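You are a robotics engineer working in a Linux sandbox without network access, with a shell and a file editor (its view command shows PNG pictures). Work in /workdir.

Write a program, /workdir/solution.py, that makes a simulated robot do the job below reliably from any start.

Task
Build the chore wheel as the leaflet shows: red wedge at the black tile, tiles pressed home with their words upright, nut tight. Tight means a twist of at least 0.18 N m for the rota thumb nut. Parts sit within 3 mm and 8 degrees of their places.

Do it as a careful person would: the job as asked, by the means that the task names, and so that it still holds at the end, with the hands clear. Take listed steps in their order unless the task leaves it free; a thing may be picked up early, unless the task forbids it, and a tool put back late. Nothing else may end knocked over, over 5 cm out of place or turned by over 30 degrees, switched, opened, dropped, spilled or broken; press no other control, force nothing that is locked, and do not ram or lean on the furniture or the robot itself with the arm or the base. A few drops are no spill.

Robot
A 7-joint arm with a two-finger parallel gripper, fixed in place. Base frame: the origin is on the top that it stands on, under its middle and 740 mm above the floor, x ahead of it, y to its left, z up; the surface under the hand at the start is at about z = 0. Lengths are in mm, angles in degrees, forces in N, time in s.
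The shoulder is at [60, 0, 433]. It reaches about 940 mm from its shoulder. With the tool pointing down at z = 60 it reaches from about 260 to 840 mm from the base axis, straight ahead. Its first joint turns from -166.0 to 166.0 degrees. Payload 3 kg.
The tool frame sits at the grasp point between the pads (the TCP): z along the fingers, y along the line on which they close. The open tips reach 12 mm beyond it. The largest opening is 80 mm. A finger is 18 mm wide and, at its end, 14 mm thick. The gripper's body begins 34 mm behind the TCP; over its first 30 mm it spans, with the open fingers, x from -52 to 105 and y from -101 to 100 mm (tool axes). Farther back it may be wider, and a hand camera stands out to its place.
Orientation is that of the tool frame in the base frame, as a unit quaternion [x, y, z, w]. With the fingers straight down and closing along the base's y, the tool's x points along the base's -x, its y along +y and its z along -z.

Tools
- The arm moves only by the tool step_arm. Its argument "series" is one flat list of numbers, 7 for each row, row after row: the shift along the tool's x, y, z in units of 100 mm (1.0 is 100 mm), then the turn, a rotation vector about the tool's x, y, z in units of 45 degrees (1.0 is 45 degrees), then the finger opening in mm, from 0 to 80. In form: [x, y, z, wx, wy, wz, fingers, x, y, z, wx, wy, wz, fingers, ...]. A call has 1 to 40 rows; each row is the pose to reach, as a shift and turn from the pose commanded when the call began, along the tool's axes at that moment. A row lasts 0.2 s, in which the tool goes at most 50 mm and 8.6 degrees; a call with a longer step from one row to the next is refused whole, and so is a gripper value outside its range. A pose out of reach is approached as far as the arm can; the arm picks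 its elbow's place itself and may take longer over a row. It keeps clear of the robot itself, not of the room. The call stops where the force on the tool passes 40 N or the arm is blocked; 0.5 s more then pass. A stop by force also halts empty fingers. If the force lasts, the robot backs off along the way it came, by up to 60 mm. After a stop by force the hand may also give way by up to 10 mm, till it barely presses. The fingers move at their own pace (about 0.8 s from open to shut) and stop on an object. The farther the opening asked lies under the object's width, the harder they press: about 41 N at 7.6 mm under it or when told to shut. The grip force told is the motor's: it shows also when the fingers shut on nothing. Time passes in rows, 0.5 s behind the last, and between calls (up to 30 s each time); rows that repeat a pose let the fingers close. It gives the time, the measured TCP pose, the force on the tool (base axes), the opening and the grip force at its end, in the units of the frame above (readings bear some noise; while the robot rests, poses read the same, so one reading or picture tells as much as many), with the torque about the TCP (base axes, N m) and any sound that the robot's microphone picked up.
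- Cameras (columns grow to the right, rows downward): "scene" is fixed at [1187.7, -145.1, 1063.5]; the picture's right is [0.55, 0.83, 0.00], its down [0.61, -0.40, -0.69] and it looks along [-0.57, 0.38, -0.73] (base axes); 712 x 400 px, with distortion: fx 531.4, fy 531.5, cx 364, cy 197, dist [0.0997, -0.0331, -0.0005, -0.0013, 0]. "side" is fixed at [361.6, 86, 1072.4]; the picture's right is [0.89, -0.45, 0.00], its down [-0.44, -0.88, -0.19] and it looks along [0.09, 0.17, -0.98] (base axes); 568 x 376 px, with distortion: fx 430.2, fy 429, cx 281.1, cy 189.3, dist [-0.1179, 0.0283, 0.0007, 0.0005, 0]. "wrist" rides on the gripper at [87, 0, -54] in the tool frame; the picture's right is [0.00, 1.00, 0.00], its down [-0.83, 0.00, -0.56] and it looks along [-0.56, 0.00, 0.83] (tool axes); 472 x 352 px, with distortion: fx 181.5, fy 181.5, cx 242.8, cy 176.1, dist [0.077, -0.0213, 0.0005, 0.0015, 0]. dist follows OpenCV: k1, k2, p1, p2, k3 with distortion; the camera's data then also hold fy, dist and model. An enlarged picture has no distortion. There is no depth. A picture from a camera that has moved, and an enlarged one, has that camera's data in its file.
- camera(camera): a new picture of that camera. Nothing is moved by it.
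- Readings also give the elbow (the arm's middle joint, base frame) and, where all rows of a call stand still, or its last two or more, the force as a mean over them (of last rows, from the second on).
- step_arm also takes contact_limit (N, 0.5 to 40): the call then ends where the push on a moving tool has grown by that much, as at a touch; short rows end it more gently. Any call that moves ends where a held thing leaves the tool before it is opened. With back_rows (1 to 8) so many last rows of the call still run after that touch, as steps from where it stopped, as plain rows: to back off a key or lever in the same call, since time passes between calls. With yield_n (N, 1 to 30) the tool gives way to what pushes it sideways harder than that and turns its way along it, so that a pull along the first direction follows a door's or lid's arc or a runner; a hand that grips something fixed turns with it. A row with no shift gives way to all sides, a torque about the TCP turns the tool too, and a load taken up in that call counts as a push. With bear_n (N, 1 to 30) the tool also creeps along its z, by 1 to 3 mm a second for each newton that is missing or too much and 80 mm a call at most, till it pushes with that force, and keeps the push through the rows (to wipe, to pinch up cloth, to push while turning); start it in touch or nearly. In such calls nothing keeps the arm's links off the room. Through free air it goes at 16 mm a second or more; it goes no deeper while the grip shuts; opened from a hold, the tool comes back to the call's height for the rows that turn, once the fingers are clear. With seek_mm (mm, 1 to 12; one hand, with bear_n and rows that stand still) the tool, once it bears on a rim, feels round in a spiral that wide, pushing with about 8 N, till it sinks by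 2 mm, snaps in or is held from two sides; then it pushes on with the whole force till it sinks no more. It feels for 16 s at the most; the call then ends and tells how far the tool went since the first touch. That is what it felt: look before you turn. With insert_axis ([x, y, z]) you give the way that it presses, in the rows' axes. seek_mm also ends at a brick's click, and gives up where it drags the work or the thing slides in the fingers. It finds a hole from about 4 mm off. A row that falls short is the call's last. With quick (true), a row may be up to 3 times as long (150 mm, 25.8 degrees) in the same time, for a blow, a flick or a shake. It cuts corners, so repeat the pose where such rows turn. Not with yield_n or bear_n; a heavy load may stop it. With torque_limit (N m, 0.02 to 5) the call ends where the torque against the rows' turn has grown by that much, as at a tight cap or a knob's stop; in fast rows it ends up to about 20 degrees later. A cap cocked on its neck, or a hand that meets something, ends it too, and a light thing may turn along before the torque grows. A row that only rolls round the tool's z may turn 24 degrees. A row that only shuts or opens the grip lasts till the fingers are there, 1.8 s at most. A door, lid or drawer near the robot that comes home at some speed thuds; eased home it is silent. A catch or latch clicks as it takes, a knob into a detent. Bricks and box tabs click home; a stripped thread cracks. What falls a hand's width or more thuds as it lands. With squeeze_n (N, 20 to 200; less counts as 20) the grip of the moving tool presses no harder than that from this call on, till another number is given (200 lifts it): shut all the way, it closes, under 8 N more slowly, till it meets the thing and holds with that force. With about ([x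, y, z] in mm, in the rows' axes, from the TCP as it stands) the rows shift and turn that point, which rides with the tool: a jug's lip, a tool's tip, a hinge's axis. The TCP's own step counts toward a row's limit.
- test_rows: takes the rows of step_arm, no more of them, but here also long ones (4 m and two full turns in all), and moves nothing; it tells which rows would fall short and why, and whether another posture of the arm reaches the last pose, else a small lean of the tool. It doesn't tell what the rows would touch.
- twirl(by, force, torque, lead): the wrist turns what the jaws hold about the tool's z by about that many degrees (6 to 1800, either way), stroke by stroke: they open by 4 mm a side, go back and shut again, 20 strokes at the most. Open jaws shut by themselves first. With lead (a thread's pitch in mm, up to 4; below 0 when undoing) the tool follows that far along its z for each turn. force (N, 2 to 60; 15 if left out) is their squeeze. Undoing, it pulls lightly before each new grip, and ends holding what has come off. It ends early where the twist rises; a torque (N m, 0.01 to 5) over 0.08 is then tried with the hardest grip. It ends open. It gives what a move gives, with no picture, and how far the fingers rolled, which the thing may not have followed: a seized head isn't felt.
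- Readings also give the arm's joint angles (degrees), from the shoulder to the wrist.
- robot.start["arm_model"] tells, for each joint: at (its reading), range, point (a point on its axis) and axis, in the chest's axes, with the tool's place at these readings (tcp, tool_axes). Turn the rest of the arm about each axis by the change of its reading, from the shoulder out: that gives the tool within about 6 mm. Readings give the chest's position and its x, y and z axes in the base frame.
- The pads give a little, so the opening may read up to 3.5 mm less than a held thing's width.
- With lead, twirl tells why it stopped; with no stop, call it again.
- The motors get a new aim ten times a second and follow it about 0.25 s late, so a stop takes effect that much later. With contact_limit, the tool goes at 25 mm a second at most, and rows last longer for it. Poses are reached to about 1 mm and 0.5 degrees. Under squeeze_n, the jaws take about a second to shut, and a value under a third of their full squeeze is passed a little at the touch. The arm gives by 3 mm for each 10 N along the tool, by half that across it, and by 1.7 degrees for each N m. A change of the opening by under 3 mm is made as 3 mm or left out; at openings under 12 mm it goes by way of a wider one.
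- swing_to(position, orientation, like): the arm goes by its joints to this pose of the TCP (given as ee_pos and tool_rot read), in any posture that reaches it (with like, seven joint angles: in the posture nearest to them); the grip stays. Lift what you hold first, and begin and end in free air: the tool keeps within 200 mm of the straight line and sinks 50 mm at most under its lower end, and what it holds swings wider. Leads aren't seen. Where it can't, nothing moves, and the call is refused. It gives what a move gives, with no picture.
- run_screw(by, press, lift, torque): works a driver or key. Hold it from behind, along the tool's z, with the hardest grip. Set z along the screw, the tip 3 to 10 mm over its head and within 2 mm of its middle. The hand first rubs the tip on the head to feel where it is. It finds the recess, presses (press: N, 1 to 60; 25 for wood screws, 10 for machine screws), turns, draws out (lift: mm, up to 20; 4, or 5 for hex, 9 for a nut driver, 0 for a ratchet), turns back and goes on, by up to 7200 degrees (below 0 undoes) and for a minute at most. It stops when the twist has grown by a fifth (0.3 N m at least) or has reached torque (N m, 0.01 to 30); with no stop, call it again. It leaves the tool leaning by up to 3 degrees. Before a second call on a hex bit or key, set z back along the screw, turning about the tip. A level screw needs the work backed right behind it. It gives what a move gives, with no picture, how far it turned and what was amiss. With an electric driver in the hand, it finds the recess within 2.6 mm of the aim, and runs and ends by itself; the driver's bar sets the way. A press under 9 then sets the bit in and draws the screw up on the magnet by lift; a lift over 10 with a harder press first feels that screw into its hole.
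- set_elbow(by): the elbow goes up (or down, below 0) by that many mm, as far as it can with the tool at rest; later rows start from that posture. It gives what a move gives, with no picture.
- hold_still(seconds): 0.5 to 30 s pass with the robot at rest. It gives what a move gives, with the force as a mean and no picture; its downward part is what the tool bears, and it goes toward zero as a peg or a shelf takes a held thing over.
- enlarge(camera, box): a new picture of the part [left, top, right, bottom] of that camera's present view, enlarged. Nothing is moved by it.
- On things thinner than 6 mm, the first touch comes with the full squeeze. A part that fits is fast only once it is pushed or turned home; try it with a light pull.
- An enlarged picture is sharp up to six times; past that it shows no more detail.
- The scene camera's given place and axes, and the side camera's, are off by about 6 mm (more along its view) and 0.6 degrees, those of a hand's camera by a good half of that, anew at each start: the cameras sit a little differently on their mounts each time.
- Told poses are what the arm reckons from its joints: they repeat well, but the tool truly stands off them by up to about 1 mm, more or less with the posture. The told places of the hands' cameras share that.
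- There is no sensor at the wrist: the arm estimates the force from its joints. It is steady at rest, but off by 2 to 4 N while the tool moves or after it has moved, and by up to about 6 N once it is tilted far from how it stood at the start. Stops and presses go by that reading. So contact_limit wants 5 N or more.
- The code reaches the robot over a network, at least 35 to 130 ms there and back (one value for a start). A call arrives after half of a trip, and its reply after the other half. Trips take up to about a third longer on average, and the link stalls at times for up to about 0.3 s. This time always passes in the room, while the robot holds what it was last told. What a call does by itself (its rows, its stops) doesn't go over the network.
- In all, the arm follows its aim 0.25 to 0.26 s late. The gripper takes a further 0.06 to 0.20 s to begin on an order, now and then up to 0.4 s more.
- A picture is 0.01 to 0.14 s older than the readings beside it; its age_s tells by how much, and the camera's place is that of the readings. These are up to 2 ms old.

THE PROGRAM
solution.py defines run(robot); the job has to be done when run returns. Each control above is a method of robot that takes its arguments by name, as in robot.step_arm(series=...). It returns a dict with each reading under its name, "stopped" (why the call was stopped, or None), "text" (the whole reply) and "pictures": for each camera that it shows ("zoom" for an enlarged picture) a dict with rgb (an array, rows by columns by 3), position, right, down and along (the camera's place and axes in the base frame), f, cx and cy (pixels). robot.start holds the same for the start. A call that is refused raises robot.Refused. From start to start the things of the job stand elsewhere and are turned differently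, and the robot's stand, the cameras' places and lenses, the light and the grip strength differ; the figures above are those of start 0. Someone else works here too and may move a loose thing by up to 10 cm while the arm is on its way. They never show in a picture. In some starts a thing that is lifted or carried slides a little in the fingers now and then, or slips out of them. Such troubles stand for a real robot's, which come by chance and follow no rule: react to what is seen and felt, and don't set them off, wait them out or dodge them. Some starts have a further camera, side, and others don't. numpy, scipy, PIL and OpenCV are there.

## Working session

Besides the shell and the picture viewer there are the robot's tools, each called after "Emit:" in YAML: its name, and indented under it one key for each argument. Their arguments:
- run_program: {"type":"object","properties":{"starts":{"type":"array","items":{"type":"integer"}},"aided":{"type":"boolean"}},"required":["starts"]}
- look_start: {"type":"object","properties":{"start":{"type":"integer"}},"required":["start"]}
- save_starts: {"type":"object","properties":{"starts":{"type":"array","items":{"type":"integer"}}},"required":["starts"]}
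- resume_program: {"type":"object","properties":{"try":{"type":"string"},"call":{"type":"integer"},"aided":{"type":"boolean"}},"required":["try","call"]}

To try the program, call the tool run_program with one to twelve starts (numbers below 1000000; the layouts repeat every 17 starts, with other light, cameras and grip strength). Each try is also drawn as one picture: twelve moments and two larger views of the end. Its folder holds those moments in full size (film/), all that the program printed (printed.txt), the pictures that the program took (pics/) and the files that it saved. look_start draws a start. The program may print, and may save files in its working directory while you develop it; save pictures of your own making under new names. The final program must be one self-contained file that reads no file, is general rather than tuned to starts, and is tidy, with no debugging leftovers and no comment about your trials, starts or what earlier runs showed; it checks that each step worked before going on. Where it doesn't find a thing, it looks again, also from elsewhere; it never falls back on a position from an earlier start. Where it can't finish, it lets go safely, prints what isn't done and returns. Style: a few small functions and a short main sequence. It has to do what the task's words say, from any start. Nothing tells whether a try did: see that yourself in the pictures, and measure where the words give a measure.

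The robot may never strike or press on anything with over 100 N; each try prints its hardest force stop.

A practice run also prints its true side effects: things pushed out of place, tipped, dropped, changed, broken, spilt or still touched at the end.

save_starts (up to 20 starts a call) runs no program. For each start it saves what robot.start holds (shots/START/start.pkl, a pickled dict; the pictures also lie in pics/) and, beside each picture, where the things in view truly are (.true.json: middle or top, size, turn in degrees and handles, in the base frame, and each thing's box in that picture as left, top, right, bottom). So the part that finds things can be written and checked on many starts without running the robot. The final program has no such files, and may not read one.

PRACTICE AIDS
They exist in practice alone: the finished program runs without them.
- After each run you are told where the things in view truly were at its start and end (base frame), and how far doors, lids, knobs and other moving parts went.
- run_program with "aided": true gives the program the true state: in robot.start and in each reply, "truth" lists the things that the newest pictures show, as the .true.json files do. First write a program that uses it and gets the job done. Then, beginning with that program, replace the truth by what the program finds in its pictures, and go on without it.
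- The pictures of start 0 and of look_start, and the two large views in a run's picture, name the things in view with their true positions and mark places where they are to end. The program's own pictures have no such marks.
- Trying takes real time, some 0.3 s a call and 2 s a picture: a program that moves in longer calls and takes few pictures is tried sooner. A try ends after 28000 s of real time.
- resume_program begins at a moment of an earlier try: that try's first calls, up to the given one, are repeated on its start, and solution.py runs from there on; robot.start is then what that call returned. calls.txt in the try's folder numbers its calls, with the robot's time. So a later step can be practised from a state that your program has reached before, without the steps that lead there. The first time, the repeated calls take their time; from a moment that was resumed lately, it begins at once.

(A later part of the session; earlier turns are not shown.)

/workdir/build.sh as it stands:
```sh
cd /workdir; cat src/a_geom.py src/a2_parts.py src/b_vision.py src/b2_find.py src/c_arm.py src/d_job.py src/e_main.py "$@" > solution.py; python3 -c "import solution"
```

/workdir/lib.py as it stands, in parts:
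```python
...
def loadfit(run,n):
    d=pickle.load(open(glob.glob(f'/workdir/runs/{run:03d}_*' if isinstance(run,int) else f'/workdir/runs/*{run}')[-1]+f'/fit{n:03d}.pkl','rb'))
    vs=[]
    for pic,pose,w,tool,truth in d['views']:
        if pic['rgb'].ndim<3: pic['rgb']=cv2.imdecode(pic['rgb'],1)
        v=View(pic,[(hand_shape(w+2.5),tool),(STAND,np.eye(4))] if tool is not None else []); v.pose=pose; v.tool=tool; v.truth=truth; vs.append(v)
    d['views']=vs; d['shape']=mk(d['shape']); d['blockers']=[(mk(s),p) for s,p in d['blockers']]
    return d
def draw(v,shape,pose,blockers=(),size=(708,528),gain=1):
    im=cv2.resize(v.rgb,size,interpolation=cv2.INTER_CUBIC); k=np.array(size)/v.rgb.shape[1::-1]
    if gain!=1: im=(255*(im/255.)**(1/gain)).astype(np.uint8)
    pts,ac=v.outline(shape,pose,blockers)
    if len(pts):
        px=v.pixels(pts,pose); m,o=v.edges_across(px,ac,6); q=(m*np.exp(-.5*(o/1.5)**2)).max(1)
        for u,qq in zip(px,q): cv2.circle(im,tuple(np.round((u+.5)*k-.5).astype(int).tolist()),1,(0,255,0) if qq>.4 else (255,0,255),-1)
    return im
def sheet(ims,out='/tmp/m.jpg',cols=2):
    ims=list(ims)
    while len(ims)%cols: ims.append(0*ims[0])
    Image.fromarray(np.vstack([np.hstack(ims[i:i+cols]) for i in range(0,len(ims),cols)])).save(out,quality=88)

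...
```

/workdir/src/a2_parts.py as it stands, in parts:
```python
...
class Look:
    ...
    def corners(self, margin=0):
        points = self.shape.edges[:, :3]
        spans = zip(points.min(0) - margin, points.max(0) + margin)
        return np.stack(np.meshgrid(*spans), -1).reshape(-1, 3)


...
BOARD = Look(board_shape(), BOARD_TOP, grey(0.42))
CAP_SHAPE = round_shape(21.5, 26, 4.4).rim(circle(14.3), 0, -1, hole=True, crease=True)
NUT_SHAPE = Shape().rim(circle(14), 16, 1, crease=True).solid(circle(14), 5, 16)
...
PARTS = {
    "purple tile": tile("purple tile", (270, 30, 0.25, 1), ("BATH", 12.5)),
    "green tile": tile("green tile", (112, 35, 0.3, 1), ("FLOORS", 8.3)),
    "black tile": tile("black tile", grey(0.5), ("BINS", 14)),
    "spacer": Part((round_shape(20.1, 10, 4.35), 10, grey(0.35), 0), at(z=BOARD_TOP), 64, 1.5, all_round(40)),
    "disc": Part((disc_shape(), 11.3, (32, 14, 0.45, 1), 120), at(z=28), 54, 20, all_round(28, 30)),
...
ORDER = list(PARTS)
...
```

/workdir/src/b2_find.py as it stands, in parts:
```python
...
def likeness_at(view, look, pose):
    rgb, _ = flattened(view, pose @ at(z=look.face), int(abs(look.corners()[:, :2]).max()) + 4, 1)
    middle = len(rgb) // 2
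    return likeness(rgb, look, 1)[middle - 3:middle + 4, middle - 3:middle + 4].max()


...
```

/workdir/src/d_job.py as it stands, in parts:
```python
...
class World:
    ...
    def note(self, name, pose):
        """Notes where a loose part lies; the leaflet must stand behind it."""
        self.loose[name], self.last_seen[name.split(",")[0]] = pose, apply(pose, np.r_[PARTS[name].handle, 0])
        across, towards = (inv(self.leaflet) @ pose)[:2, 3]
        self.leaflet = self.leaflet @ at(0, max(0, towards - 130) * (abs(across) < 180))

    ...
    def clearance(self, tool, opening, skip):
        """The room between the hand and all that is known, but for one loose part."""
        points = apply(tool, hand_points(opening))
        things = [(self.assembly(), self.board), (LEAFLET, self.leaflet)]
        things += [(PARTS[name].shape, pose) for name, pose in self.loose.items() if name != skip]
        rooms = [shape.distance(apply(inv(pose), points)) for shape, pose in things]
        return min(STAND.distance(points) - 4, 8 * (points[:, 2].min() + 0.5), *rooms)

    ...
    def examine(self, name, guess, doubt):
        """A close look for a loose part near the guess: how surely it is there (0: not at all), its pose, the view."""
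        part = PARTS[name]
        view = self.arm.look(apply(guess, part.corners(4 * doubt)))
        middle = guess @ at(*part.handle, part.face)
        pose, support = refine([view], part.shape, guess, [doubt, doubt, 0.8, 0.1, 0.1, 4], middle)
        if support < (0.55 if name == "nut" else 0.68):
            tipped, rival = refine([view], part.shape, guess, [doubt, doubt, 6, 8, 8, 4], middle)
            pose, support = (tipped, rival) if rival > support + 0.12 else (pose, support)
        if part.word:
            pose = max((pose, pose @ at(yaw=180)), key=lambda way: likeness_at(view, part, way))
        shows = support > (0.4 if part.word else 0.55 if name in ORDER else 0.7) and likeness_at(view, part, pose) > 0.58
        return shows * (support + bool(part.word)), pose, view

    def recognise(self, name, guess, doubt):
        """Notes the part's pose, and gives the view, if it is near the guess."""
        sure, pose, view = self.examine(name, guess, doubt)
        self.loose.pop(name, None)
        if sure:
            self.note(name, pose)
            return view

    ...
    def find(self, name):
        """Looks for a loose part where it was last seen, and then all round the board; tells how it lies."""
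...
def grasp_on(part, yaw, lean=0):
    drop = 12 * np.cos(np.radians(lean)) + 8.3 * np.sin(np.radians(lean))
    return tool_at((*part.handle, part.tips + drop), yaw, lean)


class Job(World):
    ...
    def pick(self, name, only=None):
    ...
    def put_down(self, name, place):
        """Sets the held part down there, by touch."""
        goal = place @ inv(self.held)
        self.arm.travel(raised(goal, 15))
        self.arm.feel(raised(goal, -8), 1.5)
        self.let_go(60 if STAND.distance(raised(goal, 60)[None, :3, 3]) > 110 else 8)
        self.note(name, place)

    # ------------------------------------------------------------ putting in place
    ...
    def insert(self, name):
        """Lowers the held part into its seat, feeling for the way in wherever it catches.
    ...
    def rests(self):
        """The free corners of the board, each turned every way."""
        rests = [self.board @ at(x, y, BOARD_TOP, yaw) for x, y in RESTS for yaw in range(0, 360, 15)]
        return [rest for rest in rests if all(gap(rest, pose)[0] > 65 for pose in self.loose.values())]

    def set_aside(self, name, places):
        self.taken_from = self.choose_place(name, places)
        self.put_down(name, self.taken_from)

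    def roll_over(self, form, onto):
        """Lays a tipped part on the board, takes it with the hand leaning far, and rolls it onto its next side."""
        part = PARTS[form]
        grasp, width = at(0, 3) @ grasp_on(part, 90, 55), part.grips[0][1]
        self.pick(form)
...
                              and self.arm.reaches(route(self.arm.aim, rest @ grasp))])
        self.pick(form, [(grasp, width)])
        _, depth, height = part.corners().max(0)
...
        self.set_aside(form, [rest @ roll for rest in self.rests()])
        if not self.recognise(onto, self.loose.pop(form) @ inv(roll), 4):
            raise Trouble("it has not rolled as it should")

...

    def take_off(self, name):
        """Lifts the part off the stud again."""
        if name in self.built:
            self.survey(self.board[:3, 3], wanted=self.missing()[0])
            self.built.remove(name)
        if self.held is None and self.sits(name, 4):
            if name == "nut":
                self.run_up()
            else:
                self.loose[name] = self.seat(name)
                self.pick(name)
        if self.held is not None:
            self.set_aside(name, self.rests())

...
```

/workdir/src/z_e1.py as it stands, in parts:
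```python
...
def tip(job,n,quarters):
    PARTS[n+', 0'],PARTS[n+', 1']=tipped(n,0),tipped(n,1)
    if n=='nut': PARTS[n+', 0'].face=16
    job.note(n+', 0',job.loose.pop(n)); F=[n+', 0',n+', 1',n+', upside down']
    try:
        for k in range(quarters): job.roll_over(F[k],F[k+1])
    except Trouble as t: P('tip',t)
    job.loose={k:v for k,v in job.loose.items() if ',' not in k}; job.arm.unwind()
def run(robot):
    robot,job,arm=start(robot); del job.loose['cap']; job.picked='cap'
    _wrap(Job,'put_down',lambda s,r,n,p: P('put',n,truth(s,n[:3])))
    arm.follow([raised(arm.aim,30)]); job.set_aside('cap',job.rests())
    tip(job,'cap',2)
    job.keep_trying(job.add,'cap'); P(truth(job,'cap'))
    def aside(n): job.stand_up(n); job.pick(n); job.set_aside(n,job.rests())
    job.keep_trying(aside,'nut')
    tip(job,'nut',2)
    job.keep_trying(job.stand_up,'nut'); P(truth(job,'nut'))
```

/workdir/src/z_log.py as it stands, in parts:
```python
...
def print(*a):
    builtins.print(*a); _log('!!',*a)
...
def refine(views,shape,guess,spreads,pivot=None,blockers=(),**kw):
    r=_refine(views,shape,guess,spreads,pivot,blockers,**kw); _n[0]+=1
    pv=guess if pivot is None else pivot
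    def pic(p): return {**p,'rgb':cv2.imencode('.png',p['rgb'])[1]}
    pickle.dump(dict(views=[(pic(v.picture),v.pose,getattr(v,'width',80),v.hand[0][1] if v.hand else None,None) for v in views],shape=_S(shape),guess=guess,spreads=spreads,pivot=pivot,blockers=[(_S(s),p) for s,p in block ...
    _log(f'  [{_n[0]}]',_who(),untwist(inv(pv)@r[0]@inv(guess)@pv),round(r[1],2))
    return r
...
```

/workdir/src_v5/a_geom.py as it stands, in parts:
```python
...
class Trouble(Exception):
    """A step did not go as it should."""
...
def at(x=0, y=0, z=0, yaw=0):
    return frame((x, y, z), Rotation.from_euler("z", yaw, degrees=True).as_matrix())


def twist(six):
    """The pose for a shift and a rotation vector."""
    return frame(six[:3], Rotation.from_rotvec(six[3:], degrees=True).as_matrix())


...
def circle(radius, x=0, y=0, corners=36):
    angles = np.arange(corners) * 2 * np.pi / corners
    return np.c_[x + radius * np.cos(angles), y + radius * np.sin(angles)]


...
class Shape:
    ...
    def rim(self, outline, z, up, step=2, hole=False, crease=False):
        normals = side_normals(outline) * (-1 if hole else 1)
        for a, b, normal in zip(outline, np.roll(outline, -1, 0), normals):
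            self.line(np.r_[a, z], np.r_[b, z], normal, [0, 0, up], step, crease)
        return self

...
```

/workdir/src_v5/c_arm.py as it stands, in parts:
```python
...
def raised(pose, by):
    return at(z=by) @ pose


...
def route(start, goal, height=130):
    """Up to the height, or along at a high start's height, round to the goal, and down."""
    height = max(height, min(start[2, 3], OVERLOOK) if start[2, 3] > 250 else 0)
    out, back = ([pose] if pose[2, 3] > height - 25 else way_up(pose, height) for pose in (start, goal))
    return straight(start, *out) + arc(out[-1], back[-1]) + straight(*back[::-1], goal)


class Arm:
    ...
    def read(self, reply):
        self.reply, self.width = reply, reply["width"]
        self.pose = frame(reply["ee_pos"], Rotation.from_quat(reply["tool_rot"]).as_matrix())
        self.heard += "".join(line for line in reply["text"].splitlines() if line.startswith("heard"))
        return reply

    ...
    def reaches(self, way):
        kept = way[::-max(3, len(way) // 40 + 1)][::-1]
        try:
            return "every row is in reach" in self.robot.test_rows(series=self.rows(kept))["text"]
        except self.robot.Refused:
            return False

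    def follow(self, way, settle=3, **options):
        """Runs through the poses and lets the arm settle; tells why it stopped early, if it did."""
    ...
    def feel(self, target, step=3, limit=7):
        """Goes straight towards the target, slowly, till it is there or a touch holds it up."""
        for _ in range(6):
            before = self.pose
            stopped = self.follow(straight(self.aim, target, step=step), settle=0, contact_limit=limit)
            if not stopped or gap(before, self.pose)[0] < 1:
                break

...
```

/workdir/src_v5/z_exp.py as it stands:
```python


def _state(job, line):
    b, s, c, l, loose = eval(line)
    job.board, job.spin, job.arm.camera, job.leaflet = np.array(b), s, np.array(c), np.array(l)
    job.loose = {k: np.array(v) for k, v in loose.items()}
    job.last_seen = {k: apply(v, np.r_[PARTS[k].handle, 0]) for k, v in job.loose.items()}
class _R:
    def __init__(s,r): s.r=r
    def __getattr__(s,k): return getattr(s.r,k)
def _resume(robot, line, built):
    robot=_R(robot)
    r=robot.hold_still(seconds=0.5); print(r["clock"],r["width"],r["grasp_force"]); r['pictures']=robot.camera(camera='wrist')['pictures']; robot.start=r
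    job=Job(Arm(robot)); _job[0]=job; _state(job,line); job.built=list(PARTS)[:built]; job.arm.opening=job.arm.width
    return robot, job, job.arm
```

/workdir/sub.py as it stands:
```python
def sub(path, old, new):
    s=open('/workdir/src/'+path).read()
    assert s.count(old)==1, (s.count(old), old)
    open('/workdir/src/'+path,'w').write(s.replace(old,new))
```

View /tmp/m.jpg

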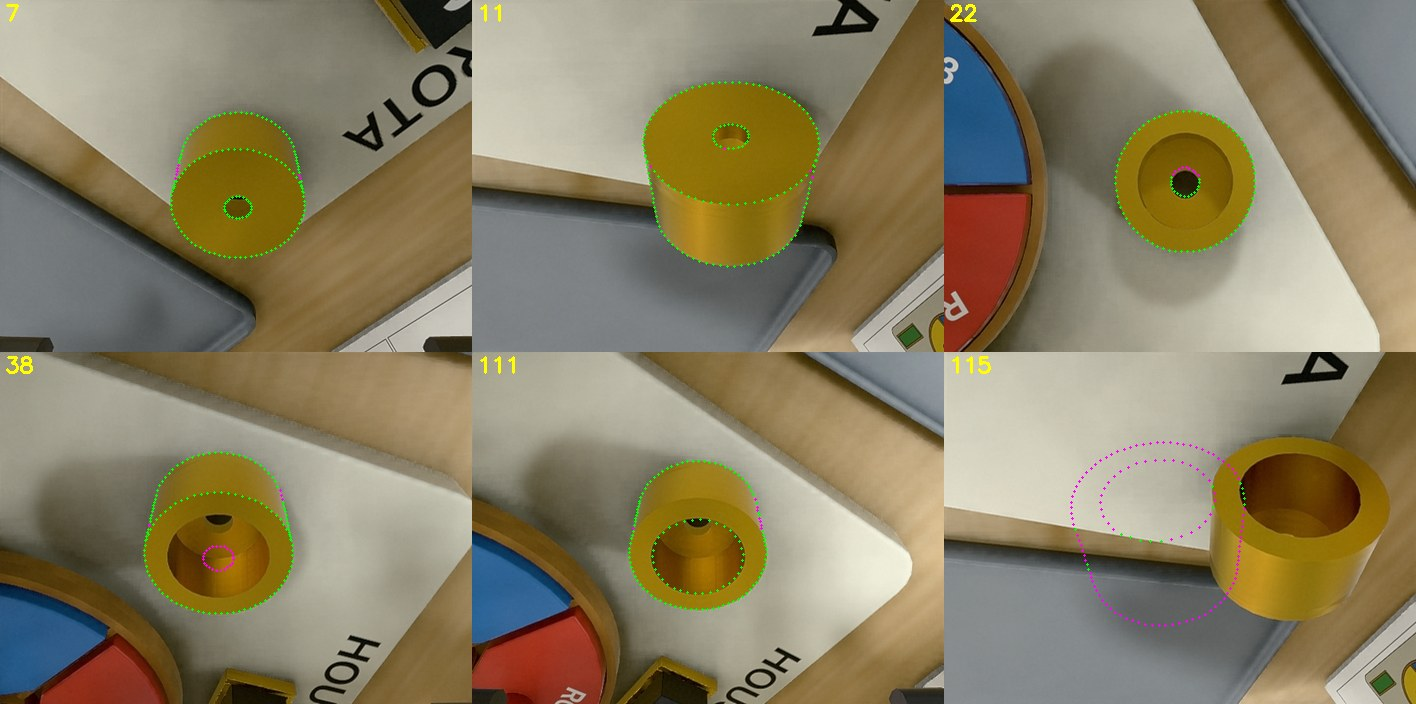

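```bash
cd /workdir && python3 - <<'E'
from sub import sub
s=open('src/d_job.py').read()
i=s.index('    def roll_over('); j=s.index('    def take_off(')
s=s[:i]+'''    def roll_over(self, form):
        """Lays a tipped part on the board, takes it with the hand leaning far, and rolls it onto its next side."""
        part = PARTS[form]
        grasp, width = at(0, 3) @ grasp_on(part, 90, 55), part.grips[0][1]
        self.pick(form)
        self.set_aside(form, [rest for rest in self.rests() if self.clearance(rest @ grasp, width + 10, form) > 1
                              and self.arm.reaches(route(self.arm.aim, rest @ grasp))])
        self.pick(form, [(grasp, width)])
        _, depth, height = part.corners().max(0)
        roll = at(0, 4, depth + 3) @ twist([0, 0, 0, 75, 0, 0]) @ at(z=-height / 2)
        self.set_aside(form, [rest @ roll for rest in self.rests()])
        return self.loose.pop(form) @ inv(roll)

    def stand_up(self, name):
        """Finds the part, and rolls it on the same way round till it stands upright."""
        rolled = np.eye(4)
        for _ in range(5):
            form = self.find(name)
            if form == name:
                return
            self.loose[form] = self.loose[form] @ at(yaw=180 * (self.loose[form][:3, 1] @ rolled[:3, 1] < 0))
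            rolled = self.roll_over(form)
        raise Trouble("it does not stand up")

'''+s[j:]
open('src/d_job.py','w').write(s)
sub('d_job.py','''        return shows * (support + bool(part.word)), pose, view
''','''        marked = 1 if part.word else 0.1 * (name in ("cap, upside down", "nut, upside down"))
        return shows * (support + marked), pose, view
''')
sub('d_job.py','''        """Sets the held part down there, by touch."""''','''        """Sets the held part down there by touch, and lets it come to rest between the fingers."""''')
sub('d_job.py','''        self.arm.feel(raised(goal, -8), 1.5)
''','''        self.arm.feel(raised(goal, -8), 1.5)
        self.held, self.arm.opening = None, self.arm.width + 5
        self.arm.follow([self.arm.aim], settle=15)
''')
sub('a2_parts.py','rim(circle(14.3), 0, -1','rim(circle(14.45), 0, -1')
s=open('src/z_e1.py').read()
s=s.replace("for k in range(quarters): job.roll_over(F[k],F[k+1])","for k in range(quarters):\n            r=job.roll_over(F[k]); job.note(F[k+1],r); job.recognise(F[k+1],r,4)")
open('src/z_e1.py','w').write(s)
E
sh build.sh src/z_log.py src/z_exp.py src/z_e1.py && python3 -c "import solution" && cat > /tmp/ud.py <<'E'
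import sys; sys.path.insert(0,'/workdir')
from lib import *
import re
R={'cap':[],'nut':[]}
for f in sorted(glob.glob('runs/04[18]_*/log.txt')):
    L=open(f).read().split('\n')
    for i,l in enumerate(L):
        n=l[5:8]
        if l.startswith(('SEEN cap','SEEN nut')):
            m=re.match(r'\s+\[(\d+)\] recognise<survey',L[i-1])
            if m:
                d=loadfit(f.split('/')[1],int(m.group(1))); g=d['guess']
                a=refine(d['views'],PARTS[n].shape,g,[2.5,2.5,.8,.1,.1,4],g@at(z=PARTS[n].face))[1]
                b=refine(d['views'],PARTS[n+', upside down'].shape,g,[2.5,2.5,.8,.1,.1,4],g@at(z=PARTS[n].face))[1]
                R[n].append(f'{a:.2f}/{b:.2f}')
for k,v in R.items(): print(k,*v)
E
python3 /tmp/ud.py
```

```text
cap 0.87/0.63 0.90/0.66 0.89/0.65 0.84/0.65 0.94/0.71 0.83/0.66 0.89/0.66 0.92/0.70 0.91/0.70 0.86/0.65 0.90/0.66 0.90/0.68 0.89/0.66 0.87/0.67 0.95/0.72 0.94/0.71 0.95/0.71 0.95/0.70 0.94/0.72 0.94/0.70 0.95/0.71 0.86/0.67
nut 0.63/0.53 0.64/0.45 0.65/0.43 0.64/0.45 0.68/0.46 0.63/0.41 0.62/0.42 0.72/0.56 0.69/0.45 0.63/0.43 0.69/0.45 0.59/0.39 0.65/0.49 0.68/0.43 0.54/0.37 0.68/0.49 0.68/0.52 0.72/0.53 0.73/0.54 0.75/0.52 0.74/0.53 0.73/0.52 0.73/0.50 0.65/0.45
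```

Emit:
resume_program:
  try: "041_start70"
  call: 285
  aided: true

```text
start 70: the program ran to its end; ended at 939 s after 374 calls; force stops 0; side effects: none; picture: runs/053_start70/film.png
truly, at the start (base frame, mm): rota board middle [383.0, 291.0, 41.0], turned -4.0 degrees; nylon spacer middle [174.0, 244.0, 9.0], turned -177.0 degrees; rota disc middle [100.0, 368.0, 23.0], turned 3.0 degrees; hub cap middle [38.0, 238.0, 17.0], turned -177.0 degrees; red room wedge middle [632.0, 234.0, 17.0], turned 1.0 degrees; yellow room wedge middle [629.0, 395.0, 17.0], turned 1.0 degrees; blue room wedge middle [631.0, 314.0, 17.0], turned 1.0 degrees; rota thumb nut middle [106.0, 241.0, 12.0], turned -177.0 degrees; black bins tile middle [742.0, 230.0, 13.0], turned 91.0 degrees; green floors tile middle [739.0, 402.0, 13.0], turned 91.0 degrees; purple bath tile middle [741.0, 316.0, 13.0], turned 91.0 degrees; grey disc tray middle [102.0, 323.0, 6.0], turned 3.0 degrees; chore wheel leaflet middle [446.0, 587.0, 133.0], turned 2.0 degrees
truly, at the end (base frame, mm): rota board middle [382.0, 291.0, 41.0], turned -4.0 degrees; rota disc middle [381.0, 271.0, 47.0], turned -3.0 degrees; hub cap middle [381.0, 270.0, 58.0], turned -157.0 degrees; red room wedge middle [384.0, 310.0, 46.0], turned -3.0 degrees; yellow room wedge middle [415.0, 249.0, 46.0], turned -124.0 degrees; blue room wedge middle [346.0, 253.0, 46.0], turned 117.0 degrees; rota thumb nut middle [486.0, 320.0, 26.0], turned 100.0 degrees; black bins tile middle [387.0, 368.0, 27.0], turned -4.0 degrees; green floors tile middle [471.0, 195.0, 27.0], turned -4.0 degrees; purple bath tile middle [283.0, 207.0, 27.0], turned -4.0 degrees; chore wheel leaflet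 middle [446.0, 587.0, 133.0], turned 2.0 degrees; grey piece tray middle [671.0, 315.0, 6.0], turned 1.0 degrees; blue network plug middle [718.0, 496.0, 7.0], turned -157.0 degrees; blue network plug middle [758.0, 496.0, 7.0], turned 29.0 degrees; yellow network plug middle [782.0, 496.0, 7.0], turned -96.0 degrees; red network plug middle [846.0, 381.0, 7.0], turned -32.0 degrees
432.4 41.5 31.0
hover [-0.   -1.   24.88  0.3   0.06] aim [-0.   -1.   24.88] [1.7, 2.9, -0.2] None
put cap [([488.0, 369.0, 31.0], 89.0, 0)]
put cap, 0 [([484.0, 320.0, 31.0], 88.0, 0)]
put cap, 0 [([483.0, 322.0, 40.0], 72.0, 90)]
put cap, 1 [([488.0, 323.0, 40.0], 41.0, 90)]
put cap, 1 [([283.0, 332.0, 31.0], 76.0, 180)]
put cap, upside down [([285.0, 331.0, 31.0], 102.0, 180)]
put cap, upside down [([482.0, 318.0, 40.0], -108.0, 90)]
put cap, on its side [([488.0, 323.0, 40.0], -138.0, 90)]
put cap, on its side [([283.0, 332.0, 31.0], -109.0, 0)]
[([381.0, 270.0, 58.0], -157.0, 1)]
put nut [([484.0, 320.0, 26.0], 101.0, 0)]
put nut, 0 [([486.0, 320.0, 26.0], 100.0, 0)]
tip it is not where it was
[([486.0, 320.0, 26.0], 100.0, 0)]
```

```bash
cd /workdir && python3 - <<'E'
from sub import sub
sub('d_job.py','''        if support < (0.55 if name == "nut" else 0.68):''','''        if support < (0.55 if "nut" in name else 0.68):''')
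sub('d_job.py','''        shows = support > (0.4 if part.word else 0.55 if name in ORDER else 0.7) and likeness_at(view, part, pose) > 0.58
''','''        least = 0.4 if part.word else 0.55 if name in ORDER or "nut" in name else 0.7
        shows = support > least and likeness_at(view, part, pose) > 0.58
''')
s=open('src/z_e1.py').read()
s=s.replace("""    arm.follow([raised(arm.aim,30)]); job.set_aside('cap',job.rests())
    tip(job,'cap',2)
""","")
open('src/z_e1.py','w').write(s)
E
sh build.sh src/z_log.py src/z_exp.py src/z_e1.py && python3 -c "import solution"; cat > ex.sh <<'E'
# ex.sh dir pattern [n]: examine scores
grep -E "SEEN $2|!!" -B2 runs/$1/log.txt | grep -E "SEEN $2|!!|examine" | sed -E 's/^ +\[([0-9]+)\] examine\S* .*\] ([0-9.]+)$/[\1]\2/' | tr '\n' ' ' | sed -E 's/(like [0-9.]+) /\1\n/g; s/ +/ /g' | cut -c1-150 | head -${3:-40}
E
```

```text
(no output)
```

Emit:
resume_program:
  try: "041_start70"
  call: 285
  aided: true

```text
start 70: the program ran to its end; ended at 644 s after 164 calls; force stops 0; side effects: none; picture: runs/054_start70/film.png
truly, at the start (base frame, mm): rota board middle [383.0, 291.0, 41.0], turned -4.0 degrees; nylon spacer middle [174.0, 244.0, 9.0], turned -177.0 degrees; rota disc middle [100.0, 368.0, 23.0], turned 3.0 degrees; hub cap middle [38.0, 238.0, 17.0], turned -177.0 degrees; red room wedge middle [632.0, 234.0, 17.0], turned 1.0 degrees; yellow room wedge middle [629.0, 395.0, 17.0], turned 1.0 degrees; blue room wedge middle [631.0, 314.0, 17.0], turned 1.0 degrees; rota thumb nut middle [106.0, 241.0, 12.0], turned -177.0 degrees; black bins tile middle [742.0, 230.0, 13.0], turned 91.0 degrees; green floors tile middle [739.0, 402.0, 13.0], turned 91.0 degrees; purple bath tile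 middle [741.0, 316.0, 13.0], turned 91.0 degrees; grey disc tray middle [102.0, 323.0, 6.0], turned 3.0 degrees; chore wheel leaflet middle [446.0, 587.0, 133.0], turned 2.0 degrees
truly, at the end (base frame, mm): rota board middle [382.0, 291.0, 41.0], turned -4.0 degrees; rota disc middle [381.0, 270.0, 47.0], turned -3.0 degrees; hub cap middle [381.0, 270.0, 58.0], turned 133.0 degrees; red room wedge middle [384.0, 310.0, 46.0], turned -3.0 degrees; yellow room wedge middle [415.0, 249.0, 46.0], turned -124.0 degrees; blue room wedge middle [346.0, 252.0, 46.0], turned 117.0 degrees; rota thumb nut middle [488.0, 318.0, 26.0], turned 59.0 degrees; black bins tile middle [387.0, 367.0, 27.0], turned -4.0 degrees; green floors tile middle [470.0, 195.0, 27.0], turned -4.0 degrees; purple bath tile middle [283.0, 207.0, 27.0], turned -4.0 degrees; chore wheel leaflet middle [446.0, 587.0, 133.0], turned 2.0 degrees; grey piece tray middle [671.0, 315.0, 6.0], turned 1.0 degrees; blue network plug middle [718.0, 496.0, 7.0], turned -157.0 degrees; blue network plug middle [758.0, 496.0, 7.0], turned 29.0 degrees; yellow network plug middle [782.0, 496.0, 7.0], turned -96.0 degrees; red network plug middle [846.0, 381.0, 7.0], turned -32.0 degrees
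432.4 41.5 31.0
hover [-0.06 -1.   24.9   0.27  0.06] aim [-0.06 -1.   24.9 ] [1.7, 2.9, -0.2] None
[([381.0, 270.0, 58.0], 133.0, 0)]
put nut [([483.0, 319.0, 26.0], 102.0, 0)]
put nut, 0 [([484.0, 318.0, 26.0], 102.0, 0)]
put nut, 0 [([285.0, 333.0, 33.0], 101.0, 90)]
put nut, 1 [([487.0, 321.0, 33.0], 42.0, 90)]
put nut, 1 [([488.0, 318.0, 26.0], 59.0, 180)]
[([488.0, 318.0, 26.0], 59.0, 180)]
```

```bash
cd /workdir && sh ex.sh 054_start70 nut | tail -14; python3 - <<'E'
from lib import *
import re
L=open('runs/054_start70/log.txt').read().split('\n'); ns=[]
for i,l in enumerate(L):
    if l.startswith('SEEN nut'):
        ns.append(int(re.match(r'\s+\[(\d+)\]',L[i-1]).group(1)))
ims=[]
for n in ns[-6:]:
    d=loadfit(54,n); v=d['views'][0]; im=draw(v,d['shape'],d['result'][0],d['blockers'],size=(472,352),gain=1.3); cv2.putText(im,str(n),(5,20),0,.7,(255,255,0),2); ims.append(im)
sheet(ims,cols=3)
E
```

```text
[27]0.72 SEEN nut, 1 [487.1 320.7 18.8] -139 0 sure 0.72 like 1.00
[29]0.56 SEEN nut, upside down [487. 318.4 19.7] -108 0 sure 0.66 like 1.00
[30]0.69 SEEN nut [488.2 319.3 18.3] 0 0 sure 0.69 like 1.00
[31]0.51 [32]0.52 NOT SEEN nut [412.3 363.9 38. ] 2 0 sure 0.00 like 1.00
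[33]0.47 [34]0.54 NOT SEEN nut [378.7 366.3 37.6] 1 0 sure 0.00 like 1.00
[35]0.42 [36]0.46 NOT SEEN nut, upside down [419.8 394.6 18. ] 110 0 sure 0.00 like 1.00
[37]0.42 [38]0.52 NOT SEEN nut, upside down [408.3 364.4 37.6] 92 0 sure 0.00 like 1.00
[39]0.43 [40]0.44 NOT SEEN nut, upside down [373.7 367.5 37.7] 83 0 sure 0.00 like 1.00
[41]0.48 [42]0.44 NOT SEEN nut, on its side [403.4 394.5 18. ] 87 0 sure 0.00 like 1.00
[43]0.48 [44]0.48 NOT SEEN nut, on its side [385.9 395.5 17.9] 87 0 sure 0.00 like 1.00
[45]0.34 [46]0.39 NOT SEEN nut, on its side [468.1 207.2 38.4] 88 0 sure 0.00 like 1.00
[47]0.48 [48]0.56 NOT SEEN nut, on its side [401.8 364.1 37.7] 89 0 sure 0.00 like 1.00
[49]0.37 [50]0.48 NOT SEEN nut, on its side [400.2 392. 37.8] 87 0 sure 0.00 like 1.00
[51]0.35 [52]0.53 NOT SEEN nut, on its side [381.4 395.7 20.6] 87 12 sure 0.00 like 1.00
```

View /tmp/m.jpg

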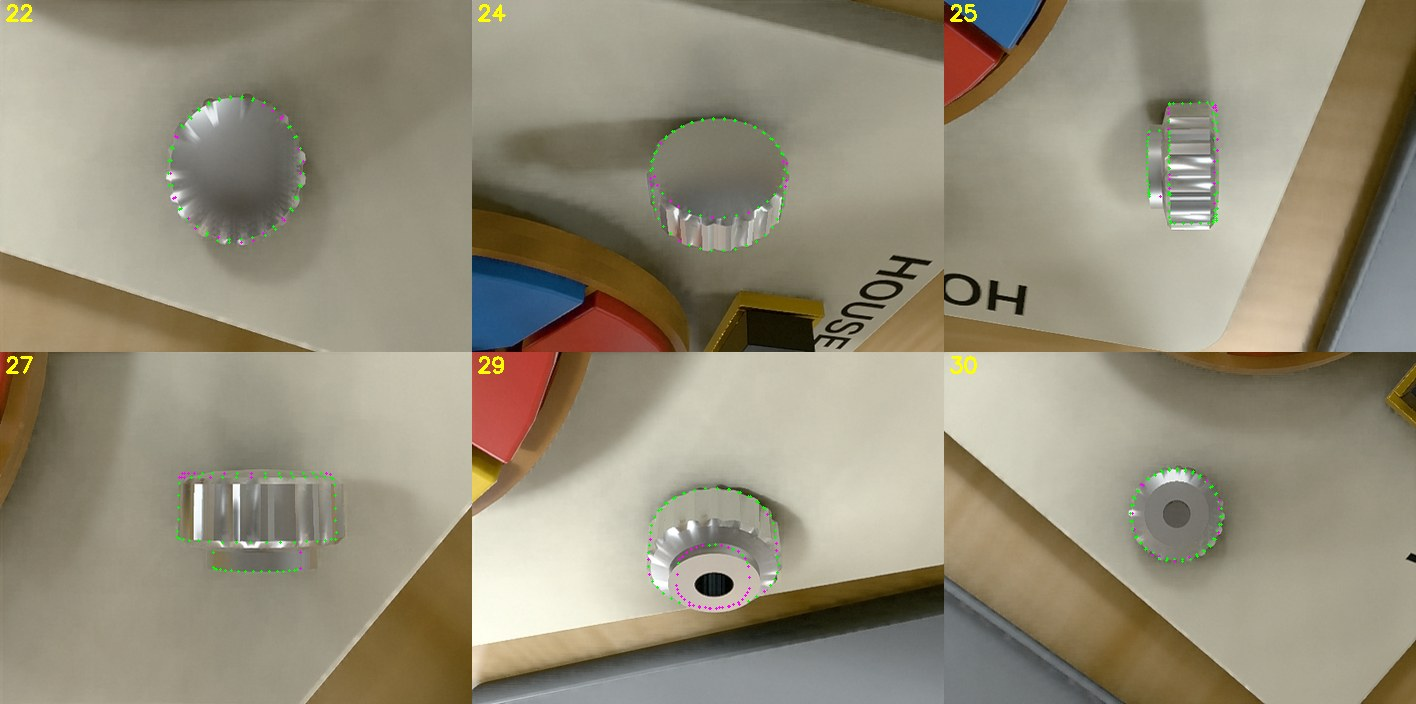

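```bash
cd /workdir && wc -l src/*.py && cat src/a_geom.py src/a2_parts.py
```

```text
   77 src/a2_parts.py
  225 src/a_geom.py
   87 src/b2_find.py
  129 src/b_vision.py
  201 src/c_arm.py
  633 src/d_job.py
   14 src/e_main.py
   37 src/z_collect.py
   75 src/z_dev.py
   33 src/z_e1.py
   15 src/z_exp.py
   56 src/z_log.py
   69 src/z_nut.py
 1651 total
"""Builds the chore wheel: tiles, spacer, disc, wedges, hub cap and thumb nut, in that order.

Poses are 4 x 4 matrices in the base frame (mm, degrees). A part's own frame lies in the
middle of its underside, z up; the board's lies under its stud, a wedge's on the wheel's axis.
"""
import contextlib

import cv2
import numpy as np
from numpy.linalg import inv, norm
from scipy import ndimage
from scipy.spatial.transform import Rotation


class Trouble(Exception):
    """A step did not go as it should."""


# ---------------------------------------------------------------- poses

def frame(place=(0, 0, 0), axes=np.eye(3)):
    pose = np.eye(4)
    pose[:3, :3], pose[:3, 3] = axes, place
    return pose


def at(x=0, y=0, z=0, yaw=0):
    return frame((x, y, z), Rotation.from_euler("z", yaw, degrees=True).as_matrix())


def twist(six):
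    """The pose for a shift and a rotation vector."""
    return frame(six[:3], Rotation.from_rotvec(six[3:], degrees=True).as_matrix())


def untwist(pose):
    return np.r_[pose[:3, 3], Rotation.from_matrix(pose[:3, :3]).as_rotvec(degrees=True)]


def tool_at(place, yaw, lean=0):
    """The tool pointing down; it leans, with its camera on the upper side, towards yaw."""
    return frame(place, Rotation.from_euler("ZY", [yaw, 180 + lean], degrees=True).as_matrix())


def apply(pose, points):
    return points @ pose[:3, :3].T + pose[:3, 3]


def between(a, b, share):
    return a @ twist(untwist(inv(a) @ b) * share)


def gap(a, b):
    """Distance and angle between two poses."""
    six = untwist(inv(a) @ b)
    return norm(six[:3]), norm(six[3:])


def wrap(angle, period=360):
    return (angle + period / 2) % period - period / 2


def yaw_of(pose):
    return np.degrees(np.arctan2(-pose[0, 1], pose[1, 1]))


def tilt_of(pose):
    return np.degrees(np.arccos(min(1, abs(pose[2, 2]))))


# ---------------------------------------------------------------- shapes

def circle(radius, x=0, y=0, corners=36):
    angles = np.arange(corners) * 2 * np.pi / corners
    return np.c_[x + radius * np.cos(angles), y + radius * np.sin(angles)]


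def oblong(width, depth, x=0, y=0, rounding=0):
    signs = np.array([[1, 1], [-1, 1], [-1, -1], [1, -1]])
    corners = signs * [width / 2 - rounding, depth / 2 - rounding] + [x, y]
    if not rounding:
        return corners
    ring = circle(rounding, corners=12)
    return np.array([corners[k] + ring[(3 * k + j) % 12] for k in range(4) for j in range(4)])


def side_normals(outline):
    sides = np.roll(outline, -1, 0) - outline
    return np.c_[sides[:, 1], -sides[:, 0], np.zeros(len(sides))] / norm(sides, axis=1)[:, None]


class Shape:
    """Convex prisms, and points along the edges that a camera can see of them.

    An edge point holds its place, its direction, the normals of the two faces that meet
    there, whether it shows while both of them face the camera, and the size of its bevel.
    """

    def __init__(self, bevel=0):
        self.solids, self.edges, self.bevel = [], np.zeros((0, 14)), bevel

    def solid(self, outline, low, high):
        normals = side_normals(outline)
        self.solids.append((np.vstack([normals, [0, 0, 1], [0, 0, -1]]),
                            np.r_[(normals[:, :2] * outline).sum(1), high, -low]))
        return self

    def line(self, a, b, face, other, step, crease=False):
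        count = max(1, round(norm(b - a) / step))
        points = a + (np.arange(count)[:, None] + 0.5) / count * (b - a)
        rest = np.r_[(b - a) / norm(b - a), face, other, crease, self.bevel * (np.dot(face, other) < 0.3)]
        self.edges = np.vstack([self.edges, np.c_[points, np.tile(rest, (count, 1))]])

    def rim(self, outline, z, up, step=2, hole=False, crease=False):
        normals = side_normals(outline) * (-1 if hole else 1)
        for a, b, normal in zip(outline, np.roll(outline, -1, 0), normals):
            self.line(np.r_[a, z], np.r_[b, z], normal, [0, 0, up], step, crease)
        return self

    def prism(self, outline, low, high, step=2, crease=True):
        normals = side_normals(outline)
        for k, corner in enumerate(outline):
            self.line(np.r_[corner, low], np.r_[corner, high], normals[k], normals[k - 1], step)
        self.rim(outline, high, 1, step, crease=crease).rim(outline, low, -1, step)
        return self.solid(outline, low, high)

    def add(self, other, pose):
        for normals, offsets in other.solids:
            normals = normals @ pose[:3, :3].T
            self.solids.append((normals, offsets + normals @ pose[:3, 3]))
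        vectors = [other.edges[:, k:k + 3] @ pose[:3, :3].T for k in (3, 6, 9)]
        moved = np.column_stack([apply(pose, other.edges[:, :3]), *vectors, other.edges[:, 12:]])
        self.edges = np.vstack([self.edges, moved])
        return self

    def distance(self, points):
        """About how far the nearest of the points is from the shape; below 0 inside it."""
        return min((points @ normals.T - offsets).max(1).min() for normals, offsets in self.solids)

    def hides(self, points, eye, margin):
        hidden = np.zeros(len(points), bool)
        for normals, offsets in self.solids:
            slope = (eye - points) @ normals.T
            cut = (offsets + margin - points @ normals.T) / np.where(abs(slope) < 1e-9, 1e-9, slope)
            enters = np.where(slope <= -1e-9, cut, 0).max(1).clip(0)
            hidden |= enters < np.where(slope > -1e-9, cut, 1).min(1).clip(None, 1)
        return hidden

    def edges_seen_from(self, eye):
        """The places and directions of the edge points that show from there."""
        points, directions, face, other, crease, bevel = np.split(self.edges, [3, 6, 9, 12, 13], axis=1)
        first, second = (((eye - points) * normal).sum(1, keepdims=True) for normal in (face, other))
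        shown = ((first * second < 0) | (first > 0) & (crease > 0))[:, 0]
        shown[shown] = ~self.hides(points[shown], eye, -0.3)
        inward = np.where(first * second > 0, (face + other) / 2, np.where(abs(first) > abs(second), face, other))
        return (points - bevel * inward)[shown], directions[shown]


BOARD_TOP, SOCKET_TOP, STUD_TOP = 18, 24, 82
SOCKETS = {"purple tile": (-94, -70), "green tile": (94, -70), "black tile": (0, 97)}
KNOB_RADIUS = 35.5


def board_shape():
    shape = Shape().prism(oblong(263.4, 243.4, 0, 20, 14), 0, BOARD_TOP, 7, crease=False)
    for x, y in SOCKETS.values():
        for outline, hole in ((oblong(62.1, 30, x, y), False), (oblong(57.3, 25.5, x, y), True)):
            shape.rim(outline, SOCKET_TOP, 1, 3, hole).rim(outline, BOARD_TOP, -1, 3, hole)
        for side in (-1, 1):
            shape.solid(oblong(62.1, 2.25, x, y + side * 13.875), BOARD_TOP, SOCKET_TOP)
            shape.solid(oblong(2.4, 30, x + side * 29.85, y), BOARD_TOP, SOCKET_TOP)
    return shape.prism(circle(3.75, corners=24), BOARD_TOP, STUD_TOP - 0.5, 1.5, crease=False)


def disc_shape():
    shape = Shape().rim(circle(70, corners=72), 11.3, 1, 6, crease=True)
    shape.rim(circle(70, corners=72), 0, -1, 6).solid(circle(70), 0, 5.8)
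    shape.rim(circle(66.2, corners=72), 11.3, 1, 6, hole=True, crease=True)
    for yaw in (0, 120, 240):
        shape.prism(oblong(3, 52, 0, -40) @ at(yaw=yaw)[:2, :2].T, 5.8, 11.2, 3)
    shape.prism(circle(14.05, corners=24), 5.8, 38.2)
    return shape.rim(circle(4.25, corners=16), 38.2, 1, hole=True, crease=True)


def wedge_shape():
    angles = np.radians(np.linspace(31.3, 148.7, 13))
    outline = np.vstack([65.55 * np.c_[np.cos(angles), np.sin(angles)], [-22.8, 14.85], [22.8, 14.85]])
    return Shape().prism(outline, 0, 10).prism(circle(6.6, 0, KNOB_RADIUS, 20), 10, 26)


def round_shape(radius, height, hole=0):
    shape = Shape().prism(circle(radius), 0, height)
    return shape.rim(circle(hole, corners=24), height, 1, hole=True, crease=True) if hole else shape


def hand_boxes(opening):
    """Fingers, palm, back plate, camera and wrist: width, depth, x, y, low, high in tool axes."""
    fingers = [box for side in (-1, 1) for box in (
        (18, 14.5, 0, side * (opening / 2 + 7.25), -6, 12),
        (20, 14, 0, side * (opening / 2 + 14), -14, -6),
        (21, 16, 0, side * (opening / 2 + 19), -34, -14))]
    return fingers + [(42, 200, 0, 0, -55, -34), (62, 204, 0, 0, -130, -55), (24, 38, -40, 0, -98, -58),
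                      (16, 30, 82, 0, -84, -57), (24, 30, 101, 0, -78, -46), (92, 92, 0, 0, -290, -130)]


def hand_points(opening):
    grids = []
    for width, depth, x, y, low, high in hand_boxes(opening):
        spans = (x - width / 2, x + width / 2), (y - depth / 2, y + depth / 2), (low, high)
        step = 4.5 if depth < 20 else 12 if low > -140 else 40
        ticks = [np.linspace(a, b, int((b - a) / step) + 2) for a, b in spans]
        grids.append(np.stack(np.meshgrid(*ticks), -1).reshape(-1, 3))
    return np.vstack(grids)


def hand_shape(opening):
    shape = Shape()
    for width, depth, x, y, low, high in hand_boxes(opening)[:7]:
        shape.solid(oblong(width, depth, x, y), low, high)
    return shape


SHOULDER = np.array([60, 0])
STAND = Shape().solid(oblong(347, 347, -26.5, 43.5), 68, 100).solid(circle(72, *SHOULDER, 16), 100, 500)
LEAFLET = Shape().add(Shape().solid(oblong(560, 200, 0, 100), 0, 310), twist([0, 165, 0, -29, 0, 0]))


# ---------------------------------------------------------------- the kit

class Look:
    """How a thing looks from above: its shape, the height of its face, its colour (hue, how far that
    may stray, least and most saturation, and at will the most brightness), the turn after which it
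    is the same again (0 for any), and the word on its face with the height of the letters."""

    def __init__(self, shape, face, colour, period=360, word=None):
        self.shape, self.face, self.colour, self.period, self.word = shape, face, colour, period, word

    def corners(self, margin=0):
        points = self.shape.edges[:, :3]
        spans = zip(points.min(0) - margin, points.max(0) + margin)
        return np.stack(np.meshgrid(*spans), -1).reshape(-1, 3)


class Part(Look):
    """seat: its place on the board; entry: how far above that it begins to fit; tips: how high above
    its underside the finger tips stay; grips: (yaw, width) pairs; handle: where it is gripped;
    rest: from how far above its seat it is pressed or screwed home."""

    def __init__(self, look, seat, entry, tips, grips, handle=(0, 0), rest=0):
        super().__init__(*look)
        self.seat, self.entry, self.tips, self.grips, self.handle, self.rest = seat, entry, tips, grips, handle, rest


def all_round(width, step=15):
    return [(yaw, width) for yaw in range(0, 360, step)]


def tile(name, colour, word):
    look = Shape(0.55).prism(oblong(56, 24), 0, 18, 1.5), 18, colour, 360, word
    return Part(look, at(*SOCKETS[name], BOARD_TOP), 6, 9.5, [(90, 56), (270, 56), (0, 24), (180, 24)], rest=1.2)


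def wedge(yaw, colour):
    grips = [(turn, 13) for turn in (90, 270, 65, 115, 245, 295)]
    return Part((wedge_shape(), 10, colour), at(z=33, yaw=yaw), 6, 12, grips, (0, KNOB_RADIUS))


def tipped(name, quarters):
    """The part as it lies after so many quarter turns about its x axis."""
    part, face = PARTS[name], {"cap": (26, 21.5), "nut": (11, 14.6)}.get(name, (18, 24))[quarters % 2]
    turn = twist([0, 0, 0, 90 * quarters, 0, 0])
    corners = apply(turn, part.corners())
    shape = Shape().add(part.shape, at(0, -corners[:, 1].mean(), -corners[:, 2].min()) @ turn)
    length, depth, height = np.ptp(corners, axis=0)
    grips = all_round(length) if length - depth < 1 else [(90, length), (270, length), (0, depth), (180, depth)]
    colour = *part.colour, 120 if name == "black tile" else 255
    return Part((shape, face, colour, 180), None, 0, max(height / 2 - 12, 2), grips)


def grey(saturation):
    return 0, 180, 0, saturation


BOARD = Look(board_shape(), BOARD_TOP, grey(0.42))
CAP_SHAPE = round_shape(21.5, 26, 4.4).rim(circle(14.45), 0, -1, hole=True, crease=True)
NUT_SHAPE = Shape().rim(circle(14), 16, 1, crease=True).solid(circle(14), 5, 16)
NUT_SHAPE.prism(circle(14.6), 5, 15.3, crease=False).prism(circle(8), 0, 5, 6)
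PARTS = {
    "purple tile": tile("purple tile", (270, 30, 0.25, 1), ("BATH", 12.5)),
    "green tile": tile("green tile", (112, 35, 0.3, 1), ("FLOORS", 8.3)),
    "black tile": tile("black tile", grey(0.5), ("BINS", 14)),
    "spacer": Part((round_shape(20.1, 10, 4.35), 10, grey(0.35), 0), at(z=BOARD_TOP), 64, 1.5, all_round(40)),
    "disc": Part((disc_shape(), 11.3, (32, 14, 0.45, 1), 120), at(z=28), 54, 20, all_round(28, 30)),
    "blue wedge": wedge(120, (211, 18, 0.5, 1)),
    "yellow wedge": wedge(-120, (50, 12, 0.65, 1)),
    "red wedge": wedge(0, (2, 16, 0.5, 1)),
    "cap": Part((CAP_SHAPE, 26, (44, 16, 0.4, 1), 0), at(z=45), 21, 16.5, all_round(43), rest=1.5),
    "nut": Part((NUT_SHAPE, 16, grey(0.45), 0), at(z=71), 11, 4, all_round(30), rest=6.8),
}
ORDER = list(PARTS)
TIPPED = {name: [name + ", upside down", name + ", on its side"] for name in [*SOCKETS, "cap", "nut"]}
PARTS.update({form: tipped(name, 2 + k) for name, forms in TIPPED.items() for k, form in enumerate(forms)})
```

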